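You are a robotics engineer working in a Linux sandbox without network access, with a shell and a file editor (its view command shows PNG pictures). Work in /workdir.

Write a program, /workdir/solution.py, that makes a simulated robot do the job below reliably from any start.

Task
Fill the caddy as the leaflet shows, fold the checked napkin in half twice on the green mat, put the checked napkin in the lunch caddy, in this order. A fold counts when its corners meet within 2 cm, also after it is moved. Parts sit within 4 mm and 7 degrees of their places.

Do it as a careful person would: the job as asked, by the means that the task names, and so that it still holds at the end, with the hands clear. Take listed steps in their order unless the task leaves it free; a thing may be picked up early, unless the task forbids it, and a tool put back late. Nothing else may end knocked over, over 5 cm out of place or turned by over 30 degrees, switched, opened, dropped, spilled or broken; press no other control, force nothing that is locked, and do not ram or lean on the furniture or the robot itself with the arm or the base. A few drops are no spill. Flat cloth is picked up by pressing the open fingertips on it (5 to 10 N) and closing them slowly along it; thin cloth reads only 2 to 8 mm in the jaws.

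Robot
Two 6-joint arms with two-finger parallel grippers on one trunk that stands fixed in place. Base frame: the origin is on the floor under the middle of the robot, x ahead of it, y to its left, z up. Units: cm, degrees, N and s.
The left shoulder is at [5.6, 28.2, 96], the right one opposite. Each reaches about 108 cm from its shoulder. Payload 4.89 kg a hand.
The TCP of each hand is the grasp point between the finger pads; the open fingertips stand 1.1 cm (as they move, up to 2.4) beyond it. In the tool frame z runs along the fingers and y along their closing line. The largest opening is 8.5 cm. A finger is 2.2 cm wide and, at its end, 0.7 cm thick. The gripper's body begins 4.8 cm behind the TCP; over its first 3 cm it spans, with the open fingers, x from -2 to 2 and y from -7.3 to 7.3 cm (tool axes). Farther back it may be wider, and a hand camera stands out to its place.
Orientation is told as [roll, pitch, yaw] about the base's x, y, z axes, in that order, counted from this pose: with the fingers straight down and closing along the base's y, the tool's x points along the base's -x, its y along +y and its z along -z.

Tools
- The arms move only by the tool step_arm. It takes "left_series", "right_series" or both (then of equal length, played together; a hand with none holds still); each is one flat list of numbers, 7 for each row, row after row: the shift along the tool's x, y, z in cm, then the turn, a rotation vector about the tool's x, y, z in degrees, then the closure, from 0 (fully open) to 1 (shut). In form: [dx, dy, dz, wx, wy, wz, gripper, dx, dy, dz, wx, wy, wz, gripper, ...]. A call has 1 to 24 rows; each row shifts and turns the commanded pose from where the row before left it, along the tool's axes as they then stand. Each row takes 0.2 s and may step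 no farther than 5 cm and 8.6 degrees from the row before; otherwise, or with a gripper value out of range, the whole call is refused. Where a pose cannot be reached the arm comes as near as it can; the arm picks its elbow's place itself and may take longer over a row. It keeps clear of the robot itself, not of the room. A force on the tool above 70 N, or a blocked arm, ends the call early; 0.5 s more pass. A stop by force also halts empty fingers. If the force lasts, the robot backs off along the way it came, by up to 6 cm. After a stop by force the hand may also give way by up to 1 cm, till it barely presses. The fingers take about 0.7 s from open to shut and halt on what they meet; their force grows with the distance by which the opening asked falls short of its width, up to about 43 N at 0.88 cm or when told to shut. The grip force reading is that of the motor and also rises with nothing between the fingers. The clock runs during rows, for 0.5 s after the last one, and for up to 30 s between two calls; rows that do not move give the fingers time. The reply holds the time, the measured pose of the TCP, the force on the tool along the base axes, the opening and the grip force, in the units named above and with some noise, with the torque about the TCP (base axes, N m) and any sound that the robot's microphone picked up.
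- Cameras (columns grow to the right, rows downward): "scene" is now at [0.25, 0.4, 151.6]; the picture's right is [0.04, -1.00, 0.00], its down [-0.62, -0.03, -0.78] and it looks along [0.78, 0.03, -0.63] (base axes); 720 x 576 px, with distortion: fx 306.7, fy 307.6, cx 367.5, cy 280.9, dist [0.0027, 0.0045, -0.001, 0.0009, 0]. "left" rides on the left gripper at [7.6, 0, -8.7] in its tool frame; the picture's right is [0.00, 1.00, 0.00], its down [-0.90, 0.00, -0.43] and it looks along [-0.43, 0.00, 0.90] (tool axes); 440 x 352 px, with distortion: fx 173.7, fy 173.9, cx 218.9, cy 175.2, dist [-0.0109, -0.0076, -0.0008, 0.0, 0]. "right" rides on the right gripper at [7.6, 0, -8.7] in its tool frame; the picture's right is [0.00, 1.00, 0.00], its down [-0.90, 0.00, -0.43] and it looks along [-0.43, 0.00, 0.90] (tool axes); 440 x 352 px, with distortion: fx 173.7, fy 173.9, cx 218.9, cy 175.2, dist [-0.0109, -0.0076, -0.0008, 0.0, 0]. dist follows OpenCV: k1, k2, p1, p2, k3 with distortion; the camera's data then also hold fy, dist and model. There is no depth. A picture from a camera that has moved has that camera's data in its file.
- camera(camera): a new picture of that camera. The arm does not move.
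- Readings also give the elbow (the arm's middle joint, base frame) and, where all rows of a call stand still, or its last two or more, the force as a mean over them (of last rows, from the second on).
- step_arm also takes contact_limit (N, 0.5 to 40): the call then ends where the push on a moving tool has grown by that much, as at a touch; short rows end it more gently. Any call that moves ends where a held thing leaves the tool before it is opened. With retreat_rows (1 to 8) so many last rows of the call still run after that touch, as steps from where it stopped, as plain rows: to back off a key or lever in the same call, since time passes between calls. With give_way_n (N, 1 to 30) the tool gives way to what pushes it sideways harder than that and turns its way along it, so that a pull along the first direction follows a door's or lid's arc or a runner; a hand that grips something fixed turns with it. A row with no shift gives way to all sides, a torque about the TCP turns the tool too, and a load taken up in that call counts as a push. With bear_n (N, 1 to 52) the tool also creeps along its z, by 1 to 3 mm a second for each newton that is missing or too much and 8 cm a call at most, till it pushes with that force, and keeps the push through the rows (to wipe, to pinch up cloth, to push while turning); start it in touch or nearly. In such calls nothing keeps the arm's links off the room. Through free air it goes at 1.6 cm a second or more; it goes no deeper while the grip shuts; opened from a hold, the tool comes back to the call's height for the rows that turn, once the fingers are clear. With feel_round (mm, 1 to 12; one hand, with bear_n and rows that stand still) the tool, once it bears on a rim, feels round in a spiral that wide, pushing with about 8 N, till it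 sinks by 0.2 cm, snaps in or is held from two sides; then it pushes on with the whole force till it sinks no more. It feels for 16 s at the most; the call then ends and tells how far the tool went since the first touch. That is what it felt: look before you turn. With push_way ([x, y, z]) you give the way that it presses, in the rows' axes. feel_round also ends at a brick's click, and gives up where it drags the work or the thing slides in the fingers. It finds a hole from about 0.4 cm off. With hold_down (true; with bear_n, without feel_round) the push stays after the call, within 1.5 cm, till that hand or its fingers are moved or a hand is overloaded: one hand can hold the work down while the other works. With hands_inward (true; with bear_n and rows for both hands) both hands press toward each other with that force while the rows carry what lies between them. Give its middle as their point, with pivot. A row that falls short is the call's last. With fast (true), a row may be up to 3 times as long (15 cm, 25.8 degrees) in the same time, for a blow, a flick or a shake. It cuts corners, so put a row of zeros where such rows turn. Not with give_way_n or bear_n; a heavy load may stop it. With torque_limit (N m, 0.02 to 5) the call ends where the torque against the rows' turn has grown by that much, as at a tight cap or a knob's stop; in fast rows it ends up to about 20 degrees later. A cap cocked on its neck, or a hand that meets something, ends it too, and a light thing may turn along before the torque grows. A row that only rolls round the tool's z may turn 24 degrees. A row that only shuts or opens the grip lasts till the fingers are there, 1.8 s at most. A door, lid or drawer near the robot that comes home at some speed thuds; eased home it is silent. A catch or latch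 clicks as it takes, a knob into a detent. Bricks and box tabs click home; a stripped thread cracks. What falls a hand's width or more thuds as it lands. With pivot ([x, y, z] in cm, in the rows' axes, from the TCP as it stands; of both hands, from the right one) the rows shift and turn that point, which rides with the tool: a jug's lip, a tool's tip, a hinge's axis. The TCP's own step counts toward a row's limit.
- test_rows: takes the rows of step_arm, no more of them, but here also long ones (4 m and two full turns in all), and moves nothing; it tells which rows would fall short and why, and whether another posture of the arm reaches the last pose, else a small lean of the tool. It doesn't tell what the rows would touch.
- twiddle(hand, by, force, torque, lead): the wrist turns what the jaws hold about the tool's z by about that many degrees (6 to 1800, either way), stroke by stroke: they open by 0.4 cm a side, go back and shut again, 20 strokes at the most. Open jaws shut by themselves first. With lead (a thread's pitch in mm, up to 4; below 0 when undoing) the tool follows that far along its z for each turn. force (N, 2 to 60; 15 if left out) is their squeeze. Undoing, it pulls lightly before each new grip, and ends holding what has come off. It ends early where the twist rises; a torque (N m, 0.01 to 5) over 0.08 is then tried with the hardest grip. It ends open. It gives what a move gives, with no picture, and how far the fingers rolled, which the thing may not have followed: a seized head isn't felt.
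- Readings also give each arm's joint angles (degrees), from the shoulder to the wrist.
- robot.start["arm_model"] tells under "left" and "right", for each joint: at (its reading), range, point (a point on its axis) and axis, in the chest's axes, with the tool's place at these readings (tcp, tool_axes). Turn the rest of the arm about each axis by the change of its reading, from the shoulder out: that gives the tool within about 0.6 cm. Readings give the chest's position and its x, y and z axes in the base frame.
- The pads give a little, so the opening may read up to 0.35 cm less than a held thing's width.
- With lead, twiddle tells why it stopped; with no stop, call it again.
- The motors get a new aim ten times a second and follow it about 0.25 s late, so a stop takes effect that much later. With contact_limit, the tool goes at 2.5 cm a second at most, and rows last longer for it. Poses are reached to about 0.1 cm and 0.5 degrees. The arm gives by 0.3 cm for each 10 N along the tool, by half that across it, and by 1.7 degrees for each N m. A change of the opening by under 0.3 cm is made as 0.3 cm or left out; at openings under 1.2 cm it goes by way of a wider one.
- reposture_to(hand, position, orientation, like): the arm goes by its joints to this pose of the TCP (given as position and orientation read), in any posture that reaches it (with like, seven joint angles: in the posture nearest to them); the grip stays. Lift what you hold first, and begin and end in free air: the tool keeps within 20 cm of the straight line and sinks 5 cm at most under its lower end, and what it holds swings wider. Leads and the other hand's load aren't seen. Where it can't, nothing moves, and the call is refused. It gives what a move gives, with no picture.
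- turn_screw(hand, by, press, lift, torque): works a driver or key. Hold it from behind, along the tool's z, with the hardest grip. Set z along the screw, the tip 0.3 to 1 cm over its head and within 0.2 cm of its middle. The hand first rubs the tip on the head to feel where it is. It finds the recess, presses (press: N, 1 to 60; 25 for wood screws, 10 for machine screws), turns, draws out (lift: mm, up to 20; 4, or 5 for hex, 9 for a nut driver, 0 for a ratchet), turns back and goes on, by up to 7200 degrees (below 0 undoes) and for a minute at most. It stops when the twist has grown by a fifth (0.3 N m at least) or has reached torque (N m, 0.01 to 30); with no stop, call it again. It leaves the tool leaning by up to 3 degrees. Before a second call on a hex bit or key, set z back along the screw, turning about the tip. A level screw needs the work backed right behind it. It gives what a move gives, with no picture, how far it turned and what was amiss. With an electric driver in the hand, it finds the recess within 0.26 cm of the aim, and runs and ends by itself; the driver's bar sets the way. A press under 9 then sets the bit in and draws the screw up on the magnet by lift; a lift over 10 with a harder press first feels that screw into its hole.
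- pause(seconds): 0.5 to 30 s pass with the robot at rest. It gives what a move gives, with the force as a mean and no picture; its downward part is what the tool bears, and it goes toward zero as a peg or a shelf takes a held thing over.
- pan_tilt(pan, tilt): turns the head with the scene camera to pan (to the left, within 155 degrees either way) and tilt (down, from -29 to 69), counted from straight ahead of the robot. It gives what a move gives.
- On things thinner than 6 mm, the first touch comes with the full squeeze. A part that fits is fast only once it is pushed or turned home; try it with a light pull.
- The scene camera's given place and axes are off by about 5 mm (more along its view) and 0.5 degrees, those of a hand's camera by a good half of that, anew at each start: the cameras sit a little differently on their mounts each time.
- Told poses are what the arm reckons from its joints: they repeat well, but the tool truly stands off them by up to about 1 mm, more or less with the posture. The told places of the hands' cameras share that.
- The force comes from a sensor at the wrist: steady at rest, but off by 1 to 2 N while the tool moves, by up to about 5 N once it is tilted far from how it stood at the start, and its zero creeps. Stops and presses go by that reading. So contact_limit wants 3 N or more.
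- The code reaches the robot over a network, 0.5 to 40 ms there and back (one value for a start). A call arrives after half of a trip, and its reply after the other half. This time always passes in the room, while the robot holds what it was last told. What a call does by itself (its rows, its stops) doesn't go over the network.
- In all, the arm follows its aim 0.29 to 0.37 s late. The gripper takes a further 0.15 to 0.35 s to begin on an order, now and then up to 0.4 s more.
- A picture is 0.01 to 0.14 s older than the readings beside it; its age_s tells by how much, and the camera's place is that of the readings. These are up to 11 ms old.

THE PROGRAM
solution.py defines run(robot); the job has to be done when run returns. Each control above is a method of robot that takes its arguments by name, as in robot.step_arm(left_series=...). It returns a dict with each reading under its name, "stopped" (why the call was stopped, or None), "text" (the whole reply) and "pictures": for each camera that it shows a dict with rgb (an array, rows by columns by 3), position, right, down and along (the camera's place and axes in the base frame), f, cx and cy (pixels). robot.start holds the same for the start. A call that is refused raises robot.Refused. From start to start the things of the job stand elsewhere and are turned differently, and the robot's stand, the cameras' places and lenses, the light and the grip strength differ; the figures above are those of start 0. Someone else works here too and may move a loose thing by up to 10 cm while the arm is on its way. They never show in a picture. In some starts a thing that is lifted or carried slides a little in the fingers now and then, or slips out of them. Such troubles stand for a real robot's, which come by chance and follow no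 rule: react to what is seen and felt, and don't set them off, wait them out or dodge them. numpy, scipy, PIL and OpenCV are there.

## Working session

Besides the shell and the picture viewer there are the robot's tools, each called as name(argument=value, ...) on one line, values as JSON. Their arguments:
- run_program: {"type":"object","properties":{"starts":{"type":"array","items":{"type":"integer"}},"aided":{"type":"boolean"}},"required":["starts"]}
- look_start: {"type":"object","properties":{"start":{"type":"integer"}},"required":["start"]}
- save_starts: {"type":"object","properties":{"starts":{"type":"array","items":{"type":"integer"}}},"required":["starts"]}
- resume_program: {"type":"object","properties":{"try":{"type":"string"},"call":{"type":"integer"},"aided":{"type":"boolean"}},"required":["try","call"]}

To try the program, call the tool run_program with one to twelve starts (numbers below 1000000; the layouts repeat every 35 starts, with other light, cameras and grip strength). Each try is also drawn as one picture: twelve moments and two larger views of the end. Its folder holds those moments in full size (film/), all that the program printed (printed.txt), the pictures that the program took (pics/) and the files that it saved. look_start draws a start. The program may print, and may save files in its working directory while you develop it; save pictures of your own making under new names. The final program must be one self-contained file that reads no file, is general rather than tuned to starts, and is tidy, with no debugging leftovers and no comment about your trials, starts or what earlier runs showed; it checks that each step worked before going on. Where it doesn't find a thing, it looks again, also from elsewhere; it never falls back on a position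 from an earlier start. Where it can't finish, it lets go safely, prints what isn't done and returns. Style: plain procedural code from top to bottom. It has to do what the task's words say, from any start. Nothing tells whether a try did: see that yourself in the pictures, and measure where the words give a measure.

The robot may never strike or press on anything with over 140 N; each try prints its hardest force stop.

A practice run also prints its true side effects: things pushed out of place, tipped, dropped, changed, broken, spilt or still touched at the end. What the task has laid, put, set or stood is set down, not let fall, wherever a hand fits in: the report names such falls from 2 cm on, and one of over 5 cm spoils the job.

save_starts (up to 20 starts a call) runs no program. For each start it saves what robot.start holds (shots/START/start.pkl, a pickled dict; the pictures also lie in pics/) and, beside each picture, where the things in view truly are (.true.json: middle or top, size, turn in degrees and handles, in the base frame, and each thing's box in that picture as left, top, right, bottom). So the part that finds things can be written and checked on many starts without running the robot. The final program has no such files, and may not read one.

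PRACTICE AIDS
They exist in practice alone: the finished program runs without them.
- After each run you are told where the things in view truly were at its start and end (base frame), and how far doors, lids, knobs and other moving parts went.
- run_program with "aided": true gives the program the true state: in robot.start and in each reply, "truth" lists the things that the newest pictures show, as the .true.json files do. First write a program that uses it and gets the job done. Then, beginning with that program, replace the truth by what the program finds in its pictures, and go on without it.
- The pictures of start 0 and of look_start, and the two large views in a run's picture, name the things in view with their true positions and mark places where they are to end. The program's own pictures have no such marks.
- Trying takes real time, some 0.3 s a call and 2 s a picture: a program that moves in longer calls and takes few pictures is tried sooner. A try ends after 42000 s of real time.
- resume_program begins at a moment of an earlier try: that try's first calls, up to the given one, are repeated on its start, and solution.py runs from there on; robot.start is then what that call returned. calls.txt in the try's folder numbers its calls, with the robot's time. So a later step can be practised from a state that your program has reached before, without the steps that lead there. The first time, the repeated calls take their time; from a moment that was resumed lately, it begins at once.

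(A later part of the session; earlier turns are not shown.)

```bash
cd /workdir && cat src/d_fill.py
```

```text
# ---------------------------------------------------------------- filling the caddy

def part_posts(kind, foot, axis):
    """Upright cylinders (x, y, radius, top) that stand for a part."""
    part, slant = PARTS[kind], np.hypot(*axis[:2])
    inset = 0.6 * part['radius'] * slant
    centres = foot + axis * np.linspace(inset, part['height'] - inset, 2 + int(4 * slant))[:, None]
    return [(x, y, part['radius'], z + part['radius'] * slant) for x, y, z in centres]


def posts_of(bodies):
    """Upright cylinders that stand for the caddy and these parts."""
    length, width = CADDY_HALF - 0.4
    wall = [(x, y, RIM) for x in np.arange(-length, BLOCK_FRONT, 1) for y in (-width, width)]
    wall += [(-length, y, RIM) for y in np.arange(-width, width, 1)]
    wall += [(BLOCK_FRONT + 0.5, y, BLOCK_TOP) for y in np.arange(-width, width, 1)]
    block = itertools.product(np.linspace(BLOCK_FRONT + 2, length - 1.6, 4), np.linspace(-9.3, 9.3, 7), [BLOCK_TOP])
    posts = [(x, y, 0.5, top) for x, y, top in on_caddy(wall)] + [(x, y, 2, top) for x, y, top in on_caddy(list(block))]
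    return np.array(posts + [post for body in bodies for post in part_posts(*body)])


def room_for(body, posts):
    """The least gap, seen from above, between a part and posts."""
    own = np.array(part_posts(*body))[:, None]
    return (np.linalg.norm(own[..., :2] - posts[:, :2], axis=2) - own[..., 2] - posts[:, 2]).min()


def look_from(robot, place, tilt, heading):
    """A picture from the right hand at a place in the caddy's frame."""
    travel(robot, 'right', on_caddy(place), hand_axes(tilt, heading + state['caddy'][2]), WIDE)
    return take(robot)


def find_caddy(robot):
    """Look over the table, from one place after another, till the caddy is found."""
    for y in (-13, -35, 10, 30) * 2:
        state['caddy'] = None
        travel(robot, 'right', [74, y, state['table'] + 30], hand_axes(5))
        pic = take(robot)
        state['caddy'] = spot_caddy(pic)
        if state['caddy'] is not None and track_caddy(pic, seated_bodies(), (1.5, 1.5, 3)):
            return
    raise GiveUp('the caddy is nowhere to be seen')


def learn_camera(robot):
    """Calibrate the right camera on the caddy's holes; gives the first picture taken, which overlooks the caddy."""
    views = [OVERVIEW, ((6, 0, 20), 18, 0), ((9, -7, 17), 25, -55), ((10, 0, 15), 38, 5), ((8, 6, 17), 25, 70)]
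    for _ in range(3):
        find_caddy(robot)
        pics = [look_from(robot, *view) for view in views]
        if calibrate(pics) and all(track_caddy(pic, []) for pic in pics[:2]):
            return pics[0]
    raise GiveUp("the caddy's holes can't be made out")


def look_closely(robot, pics, kind, doubtful):
    """Look for a missing part where it may stand or its colour has newly turned up; gives a list of it, if found."""
    known = known_bodies()
    views = [(pic, free_of(pic, known)) for pic in pics]
    places = [body[1] for body in doubtful if body[0] == kind and not crowded(body, known)][:2]
    for place in places + suspects(views, state['first views'] or [(pics[0], 0 * pics[0]['free'])], kind):
        close = []
        for way in ((-0.5, 0), (-0.1, 0.55), (-0.1, -0.55)):
            travel(robot, 'right', *viewing_pose('right', place[:2], 26, way), WIDE)
            close.append(take(robot))
        views = views_of(close, place, known)
        worth, body = fit_anyhow(views, kind, place)
        log('CLOSE', kind, place, '->', *((middle_of(*body), body[2]) if body else (place * 0, UP)), float(worth))  #DBG
        if worth > 0.33 and kind == max(lacking(state['loose']), key=lambda some: colour_score(views, some, *body[1:])):
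            return [body]
    return []


def survey(robot, overview=None):
    """Find the parts that are still to be seated, from more and more places."""
    state['loose'] = []
    pics = [overview or look_from(robot, *OVERVIEW)]
    if not track_caddy(pics[0], seated_bodies()):
        find_caddy(robot)
        pics = [look_from(robot, *OVERVIEW)]
    rounds = [[((-8, -20, 22), 18, 10), ((-8, 18, 22), 22, 25)],
              [((-16, 24, 20), 15, -10), ((-16, 0, 20), 15, 0), ((-16, -26, 20), 15, 10)],
              [((4, -24, 20), 25, 10), ((4, 22, 20), 35, 20)]]
    for views in rounds:
        pics += [look_from(robot, *view) for view in views]
        doubtful = find_standing(pics)
        for kind in lacking(state['loose']):
            state['loose'] += look_closely(robot, pics, kind, doubtful)
        if not lacking(state['loose']):
            break
    state['first views'] = state['first views'] or [(pic, free_of(pic, state['loose'])) for pic in pics]
    report_loose()  #DBG


def plan_grasp(index, seat):
    """How much room there is, at best, to pick and to seat a loose part, and the tilt and headings for that."""
    kind, foot, axis = state['loose'][index]
    part, plans = PARTS[kind], [(0.0, None)]
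    around_seat = posts_of([body for body in seated_bodies() if np.linalg.norm(body[1][:2] - seat[:2]) > 1])
    around_foot = posts_of(known_bodies(but=index))

    def options(place, tilt, headings, slack, posts):
        grasp, top = place + UP * part['hold'], np.array([*place[:2], state['table'] + part['hold'] + 11.5])
        return [(clearance(grasp, axes, 2 * part['radius'] + slack, posts), heading)
                for heading in headings for axes in [hand_axes(tilt, heading)]
                if min(spare_reach('right', grasp, axes), spare_reach('right', top, axes)) > 0.8]

    for tilt in (20, 26, 32, 38) if axis[2] == 1 else ():
        seat_room, seat_heading = max(options(seat, tilt, range(-50, 66, 5), 0.9, around_seat), default=(-1, 0),
                                      key=lambda option: min(option[0], 1.2) - 0.002 * abs(option[1] - 10))
        for room, heading in options(foot, tilt, range(-80, 111, 5), 1.8, around_foot):
            worth = min(seat_room, room, 1.2) + 0.2 * min(room, 2) - 0.002 * abs(heading - seat_heading)
            failures = sum(np.linalg.norm(spot - foot) < 1 and abs(way - heading) < 30 for spot, way in state['tried'])
            plans.append(((worth - 0.008 * (tilt - 20) - 0.1) / (1 + failures), (index, tilt, heading, seat_heading)))
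    return max(plans, key=lambda plan: plan[0])


def still_there(pic, index, span):
    """Where a loose part stands by this picture, or None if it isn't at its place any more."""
    kind, foot, axis = state['loose'][index]
    views = views_of([pic], foot, known_bodies())
    foot, share = fit_standing(views, kind, foot, span)
    colour = colour_score(views, kind, foot, axis)
    log('there', kind, foot - state['loose'][index][1], share, colour)  #DBG
    return foot if share > 0.6 or share > 0.35 and colour > 0.12 and share + colour > 0.7 else None


def others_moved(pic, index):
    """Whether a part near the one to be picked has left the place where the picture should show it."""
    for other, (kind, foot, axis) in enumerate(state['loose']):
        if 1 < np.linalg.norm(foot - state['loose'][index][1]) < 18:
            views = views_of([pic], foot, known_bodies())
            pixels = project(pic, np.vstack([ring(foot, axis, height, PARTS[kind]['radius'], np.arange(6))
                                             for height in np.linspace(0, PARTS[kind]['height'], 5)]))
            in_view = np.linalg.norm(foot[:2] - pic['position'][:2]) > 9 and pick(views[0][1], pixels).mean() > 0.9
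            if in_view and colour_score(views, kind, foot, axis) < 0.15 and still_there(pic, other, 0.3) is None:
                log('OTHER MOVED', kind, foot)  #DBG
                return True
    return False


def holding(kind):
    return reading('right', 'grip_width') > 2 * PARTS[kind]['radius'] - 0.55 and reading('right', 'gripper_force') > 5


def reach_for(robot, index, axes):
    """Bring the open fingers round a loose part, guided by pictures; False if it isn't there."""
    kind, foot, _ = state['loose'][index]
    pic = take(robot)
    foot = still_there(pic, index, 0.8)
    if foot is None or others_moved(pic, index):
        return False
    for _ in range(2):
        state['loose'][index] = (kind, foot, UP)
        if move(robot, {'right': [(foot + UP * PARTS[kind]['hold'], axes)]}, step=1.0, contact_limit=10):
            return False
        foot = still_there(take(robot), index, 0.5)
        if foot is None:
            return False
        state['loose'][index] = (kind, foot, UP)
        if np.linalg.norm(foot + UP * PARTS[kind]['hold'] - measured('right')[0]) < 0.35:
            break
    return True


def pick_up(robot, index, axes, stuck=False):
    """Grasp a loose part, by touch if it is stuck in a hole; gives its foot and axis in the tool's frame, or None."""
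    kind, foot, _ = state['loose'][index]
    part = PARTS[kind]
    travel(robot, 'right', [*foot[:2], state['table'] + part['hold'] + 10.5], axes, 2 * part['radius'] + 1.8)
    if stuck:
        move(robot, {'right': [(foot + UP * part['hold'], axes)]}, step=0.5, contact_limit=6)
    elif not reach_for(robot, index, axes):
        return None
    set_jaws(robot, ['right'], [2 * part['radius'] - 0.7])
    log('grip', reading('right', 'grip_width'), reading('right', 'gripper_force'))  #DBG
    if not holding(kind):
        set_jaws(robot, ['right'], [2 * part['radius'] + 1.8])
        return None
    position, axes = measured('right')
    return (axes.T @ (state['loose'].pop(index)[1] - position)) * [1, 0, 1], axes.T @ UP


def lean_of(grasp):
    """How far the fingers lean while they hold upright a part that has this foot and axis in the tool's frame."""
    return np.degrees(np.arctan2(-grasp[1][0], -grasp[1][2]))


def carrying_pose(grasp, foot, heading):
    """The hand's pose that holds a part upright at foot."""
    axes = hand_axes(lean_of(grasp), heading)
    axes = turned(np.cross(axes @ grasp[1], UP), np.degrees(1)) @ axes
    return foot - axes @ grasp[0], axes


def held_pose(grasp):
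    position, axes = measured('right')
    return position + axes @ grasp[0], axes @ grasp[1]


def carry(robot, kind, grasp, goal, heading):
    """Lift the held part and bring it over goal by the way that lets it stay lowest; False if it was lost."""
    foot = held_pose(grasp)[0]
    start = np.array([*foot[:2], bearing(np.cross(measured('right')[1][:, 1], UP))])
    end = np.array([*goal[:2], heading])
    posts, width = posts_of(known_bodies()), state['width']['right'] + 0.7
    bends = on_caddy([(x, y, 0) for x in (-13, -6, 1) for y in (-16, -8, 0, 8, 16)])
    unfound = len(lacking(state['loose'])) > 1
    best, least = (np.inf, None, None), max(goal[2] + 1.5, foot[2], state['table'] + 10.5 * unfound)
    for bend in [(start + end) / 2] + [np.array([x, y, (start[2] + heading) / 2]) for x, y, _ in bends]:
        way = np.vstack([np.linspace(start, bend, 10), np.linspace(bend, end, 10)])
        gaps = np.linalg.norm(way[:, None, :2] - posts[:, :2], axis=2).min(0) - posts[:, 2] - PARTS[kind]['radius']
        height = max(posts[gaps < 1.5, 3].max(initial=0) + 2.6, least)
        toll = 0.04 * np.linalg.norm(np.diff(way[:, :2], axis=0), axis=1).sum()
        while height + toll < best[0]:
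            if all(clearance(*carrying_pose(grasp, np.array([x, y, height]), turn), width, posts) > 1
                   for x, y, turn in way):
                best = (height + toll, height, bend)
            height += 0.5
    route = [carrying_pose(grasp, np.array([x, y, best[1]]), turn) for x, y, turn in (start, best[2], end)]
    log('carry', kind, 'height', best[1] - state['table'], 'bend', best[2])  #DBG
    lost = move(robot, {'right': route[:1]}, step=1.5, rest=0) or move(robot, {'right': route[1:]}, step=2.5, rest=2)
    return not lost and holding(kind)


def lower(robot, grasp, goal, heading, depth):
    """Lower the held part toward goal, the last depth by touch; gives how far short of goal it stopped."""
    over = carrying_pose(grasp, goal + UP * (depth + 0.6), heading)
    move(robot, {'right': [over]}, step=1.5, contact_limit=6)
    if np.linalg.norm(measured('right')[0] - over[0]) < 0.5:
        if np.linalg.norm((measured('right')[0] - over[0])[:2]) > 0.06:
            move(robot, {'right': [over]}, rest=0)
        move(robot, {'right': [carrying_pose(grasp, goal - UP * 0.5, heading)]}, step=0.25, rest=0, contact_limit=5)
    return held_pose(grasp)[0][2] - goal[2]


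def release(robot, kind):
    set_jaws(robot, ['right'], [2 * PARTS[kind]['radius'] + 0.9])
    position, axes = measured('right')
    move(robot, {'right': [within_reach('right', [*position[:2], state['table'] + 17], axes)]}, step=2.5, rest=2)


def resting_pose(kind, grasp, spot, heading, upright):
    """The hand's pose that has the held part stand or lie on a spot."""
    if upright:
        return carrying_pose(grasp, spot, heading)
    axes = hand_axes(lean_of(grasp) - 90 * np.sign(lean_of(grasp)), heading)
    return spot + UP * PARTS[kind]['radius'] - axes @ middle_of(kind, *grasp), axes


def can_rest(kind, grasp, upright):
    """Whether a part held like this can be stood, or laid, without the hand leaning too far or meeting the mat."""
    position, axes = resting_pose(kind, grasp, np.zeros(3), 0, upright)
    lean, spare = (64, 0.5) if upright else (52, -0.5)
    return -axes[2, 2] > np.cos(np.radians(lean)) and position[2] > underside(axes, 2 * PARTS[kind]['radius']) + spare


def plan_rest(kind, grasp):
    """The roomiest pose in which to let go of a held part: upright, or else lying so that it can be stood up next."""
    radius, posts, plans = PARTS[kind]['radius'], posts_of(known_bodies()), [(0.0, None)]
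    spots = on_caddy([(x, y, 0) for x in range(-13, 1, 3) for y in (-22, -19, -16, -4, 0, 4, *range(16, 32, 3))])
    spots += UP * resting_height(spots)[:, None]
    ways = [upright for upright in (True, False) if can_rest(kind, grasp, upright)]
    for spot, heading, upright in itertools.product(spots, range(-110, 151, 10), ways):
        poses = [resting_pose(kind, grasp, spot, heading, upright)]
        if not upright:
            poses.append((spot + UP * (radius + 0.8), hand_axes(-48 * np.sign(lean_of(grasp)), heading)))
        if all(comfortable(*pose, UP * 12) for pose in poses):
            body = (kind, poses[0][0] + poses[0][1] @ grasp[0], poses[0][1] @ grasp[1])
            room = min(room_for(body, posts), *(clearance(*pose, 2 * radius + 1.8, posts) for pose in poses))
            apart = min([6] + [gap_between(body, other) for other in state['loose']])
            if room > 0.3:
                worth = 3 * upright + min(room, 2.5) + 0.1 * apart + 0.3 * resting_height(spot)
                plans.append((worth - 0.002 * abs(heading - 20), poses[0]))
    log('rest', kind, 'ways', ways, 'lean', lean_of(grasp), len(plans), *[(w, p and (p[0], bearing(np.cross(p[1][:, 1], UP)))) for w, p in [max(plans, key=lambda plan: plan[0])]])  #DBG
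    return max(plans, key=lambda plan: plan[0])[1]


def set_aside(robot, kind, grasp):
    """Set the held part down on a free place, or where it is if there is none."""
    here, here_axes = measured('right')
    position, axes = plan_rest(kind, grasp) or (None, None)
    touched = False
    if position is not None:
        high = state['table'] + 17
        heading = np.mean([(bearing(np.cross(some[:, 1], UP)) + 160) % 360 - 160 for some in (here_axes, axes)])
        route = [([*here[:2], high], here_axes), ([*(here + position)[:2] / 2, high], hand_axes(0, heading)),
                 ([*position[:2], high], axes), (position + UP * 7, axes)]
        if not move(robot, {'right': [within_reach('right', *pose) for pose in route]}, step=2.0):
            touched = move(robot, {'right': [(position + UP * 1.2, axes)]}, step=1.0, contact_limit=6)
    if holding(kind) and not touched:
        shift(robot, ['right'], UP * (state['table'] + 1 - measured('right')[0][2]), step=0.25, rest=0, contact_limit=4)
    note(robot, 'set down')  #DBG
    release(robot, kind)


def plan_lift(body, posts):
    """The pose and opening that grasp a fallen part across its axis, at best so that it can be stood up; or None."""
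    kind, foot, axis = body
    part, plans = PARTS[kind], [(-np.inf, None)]
    across, floor = 2 * part['radius'], state['table'] + resting_height(middle_of(*body))
    headings = [heading for heading in range(-110, 151, 4) if abs(hand_axes(0, heading)[:, 1] @ axis) < 0.036]
    headings = headings[::len(headings) // 12 + 1]
    for heading, tilt, roll in itertools.product(headings, range(-45, 46, 5), range(-24, 25, 8)):
        axes = turned(axis, roll) @ hand_axes(tilt, heading)
        upward = unit(UP - axes[:, 1] * axes[2, 1])
        for along, width in itertools.product((0.3, 1.5, -1.2), (across + 1.8, across + 0.9)):
            aim = middle_of(*body) + axis * along
            back = max(floor + 0.25 + max(underside(axes, width), underside(axes, across)) - aim[2], 0) / -axes[2, 2]
            position = aim - back * axes[:, 2]
            grasp = (axes.T @ (foot - position), axes.T @ axis)
            nearest = (grasp[0] + grasp[1] * [[0], [part['height']]])[:, 2].min() - part['radius'] * abs(grasp[1][0])
            if back > tip_depth(across) - 0.5 or nearest < -4.4 or not comfortable(position, axes, upward * 12):
                continue
            room = min(clearance(position + upward * rise, axes, width, posts) for rise in (0, 4))
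            stands = can_rest(kind, grasp, True)
            if room > 0.15 and (stands or can_rest(kind, grasp, False)):
                worth = min(room, 0.7) + stands * (0.9 - 0.005 * abs(lean_of(grasp))) + 0.2 * width
                plans.append((worth - 0.01 * abs(roll) - 0.1 * abs(along) - 0.002 * abs(tilt), (position, axes, width)))
    return max(plans, key=lambda plan: plan[0])[1]


def lift_fallen(robot, index, position, axes, width):
    """Grasp a fallen part and set it down on a free place."""
    kind, foot, axis = state['loose'].pop(index)
    log('LIFT', kind, position, 'heading', bearing(np.cross(axes[:, 1], UP)), 'z', axes[:, 2], 'y', axes[:, 1], width)  #DBG
    travel(robot, 'right', position + 12 * unit(UP - axes[:, 1] * axes[2, 1]), axes, width)
    move(robot, {'right': [(position, axes)]}, step=1.0, contact_limit=8)
    note(robot, 'at it'); peek(robot, 'right')  #DBG
    if np.linalg.norm(measured('right')[0] - position) < 0.6:
        set_jaws(robot, ['right'], [2 * PARTS[kind]['radius'] - 0.7])
    if not holding(kind):
        return release(robot, kind)
    position, axes = measured('right')
    held_axis = unit(axes.T @ axis * [1, 0, 1])
    held_middle = axes.T @ (middle_of(kind, foot, axis) - position) * [1, 0, 1]
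    set_aside(robot, kind, (held_middle - held_axis * PARTS[kind]['height'] / 2, held_axis))


def roll_clear(robot, body, posts):
    """Roll a lying part under the shut fingertips to where it can be grasped; False if there is no such place."""
    kind, foot, axis = body
    top = middle_of(*body) + UP * PARTS[kind]['radius']
    axes = hand_axes(0, (bearing(axis) + 160) % 180 - 70)
    position = tip_pose(top, axes)[0]
    if abs(axis[2]) > 0.2 or clearance(position, axes, 0, posts) < 0 or spare_reach('right', position, axes) < 1:
        return False
    for way in (axes[:, 0], -axes[:, 0]):
        rolled = (kind, foot + 2.2 * way, axis)
        if room_for((kind, foot + way, axis), posts) > 0 and room_for(rolled, posts) > 0 and plan_lift(rolled, posts):
            log('ROLL', kind, way)  #DBG
            travel(robot, 'right', position + UP * 11, axes, 0)
            for start in (position, position + 1.1 * way):
                move(robot, {'right': [(start + UP * 1.0, axes)]}, step=1.0, contact_limit=6)
                shift(robot, ['right'], UP * -1.5, step=0.2, rest=0, contact_limit=3)
                shift(robot, ['right'], 2.2 * way, step=0.25, rest=2, bear_n=4)
                note(robot, 'rolled'); peek(robot, 'right')  #DBG
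                shift(robot, ['right'], UP * 1.0, step=0.5)
            return True
    return False


def shift_part(robot, index):
    """Move a loose part to a free place, standing it up if it has fallen; False if it can't be got at."""
    body, posts = state['loose'][index], posts_of(known_bodies(but=index))
    if body[2][2] < 1:
        plan = plan_lift(body, posts)
        if plan is None:
            return roll_clear(robot, body, posts)
        lift_fallen(robot, index, *plan)
    else:
        plan = plan_grasp(index, on_caddy([-6, 0, FLOOR]))[1]
        grasp = plan and pick_up(robot, index, hand_axes(*plan[1:3]))
        if grasp:
            set_aside(robot, body[0], grasp)
    return plan is not None


def clear_up(robot, wanted):
    """Make one of these loose parts fit to be picked: shift it, or else the nearest part that is in its way."""
    gaps = [min((gap_between(body, other) for other in wanted), default=np.inf) for body in state['loose']]
    for index in np.argsort(gaps):
        if gaps[index] < 5 and shift_part(robot, index):
            break


def insert(robot, grasp, heading, kind, hole, level):
    """Put the held part in its place; True once it has gone all the way down and has been let go."""
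    depth = depth_of(level)
    nudges = [(0, 0)] * 3 + [(0.18, 0), (-0.18, 0), (0, 0.15), (0, -0.15), (0.35, 0), (-0.35, 0)]
    arrived = carry(robot, kind, grasp, seat_of(hole, level) + UP * (depth + 1.0), heading)
    for attempt, nudge in enumerate(nudges if arrived else []):
        pic = take(robot)
        pose = fit_held(pic, kind, *held_pose(grasp))
        if not track_caddy(pic, seated_bodies() + [(kind, *pose)]):
            break
        position, axes = measured('right')
        grasp = (axes.T @ (pose[0] - position), axes.T @ pose[1])
        seat = seat_of(hole, level) + turned(UP, heading) @ [*nudge, 0]
        if spare_reach('right', *carrying_pose(grasp, seat + UP * (depth + 1.5), heading)) < 0.3:
            break
        short = lower(robot, grasp, seat, heading, depth)
        log('lowered', kind, 'short', short, reading('right', 'force'), reading('right', 'grip_width'))  #DBG
        if short < (0.3 if attempt < 3 else 0.4 * depth + 0.1) or not holding(kind):
            release(robot, kind)
            return True
        shift(robot, ['right'], UP * (max(depth - short, 0) + 1.0), step=1.0, rest=2)
    if holding(kind):
        set_aside(robot, kind, grasp)
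    return False


def sits_right(robot, kind, hole, level):
    """Whether pictures from two sides show a part at its place in the caddy."""
    pics = [look_from(robot, (*HOLES[hole][:2], 17), 25, heading) for heading in (0, 60)]
    seat = seat_of(hole, level)
    foot, share = fit_standing(views_of(pics, seat, seated_bodies()), kind, seat, 0.2, depth_of(level))
    height, radius, colour = PARTS[kind]['patches'][-1]
    tops = [ring(seat, UP, height, radius, np.linspace(-0.7, 0.7, 7), pic['position'] - seat) for pic in pics]
    coloured = [pick(pic['colours'][colour], project(pic, top)).mean() for pic, top in zip(pics, tops)]
    log('sits', kind, foot - seat, share, coloured)  #DBG
    return share > 0.45 and np.mean(coloured) > 0.1 and np.linalg.norm(foot - seat) < 0.4


def try_seating(robot, kind, hole, level):
    """Put a part of this kind in its place, first of all one that is left on the block; True if it seems to sit."""
    seat = seat_of(hole, level)
    own = {index: body for index, body in enumerate(state['loose']) if body[0] == kind}
    own = {index: body for index, body in own.items() if resting_height(middle_of(*body)) == BLOCK_TOP} or own
    plan = max([plan_grasp(index, seat) for index in own], key=lambda option: option[0], default=(0, None))[1]
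    log('PLAN', kind, plan and (state['loose'][plan[0]][1], plan[1:]))  #DBG
    if plan is None:
        clear_up(robot, own.values())
        return False
    index, tilt, heading, seat_heading = plan
    state['tried'].append((own[index][1], heading))
    grasp = pick_up(robot, index, hand_axes(tilt, heading), np.linalg.norm(own[index][1] - seat) < 0.5)
    return grasp is not None and insert(robot, grasp, seat_heading, kind, hole, level)


def seat_part(robot, kind, hole, level):
    """Get a part of this kind into its place, looking afresh after each failure; True once it is seen to sit there."""
    state['tried'] = []
    for _ in range(10):
        inserted = try_seating(robot, kind, hole, level)
        if inserted and sits_right(robot, kind, hole, level):
            return True
        robot.pause(seconds=2)  # a part that has dropped must be at rest to be measured
        log('RETRY', kind)  #DBG
        survey(robot)
        seat = seat_of(hole, level)
        elsewhere = [body for body in state['loose']
                     if body[2][2] < 0.85 or np.linalg.norm((middle_of(*body) - seat)[:2]) > 1.5]
        if kind in lacking(elsewhere):
            if sits_right(robot, kind, hole, level):
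                state['loose'] = elsewhere
                return True
            if inserted or len(elsewhere) < len(state['loose']):
                state['loose'] = elsewhere + [(kind, seat + UP * 0.3, UP)]
    return False


def fill_caddy(robot):
    """Seat the parts in the leaflet's order; True if all of them sit."""
    survey(robot, learn_camera(robot))
    while state['seated'] < len(LEAFLET) and seat_part(robot, *LEAFLET[state['seated']]):
        state['seated'] += 1
    return state['seated'] == len(LEAFLET)
```

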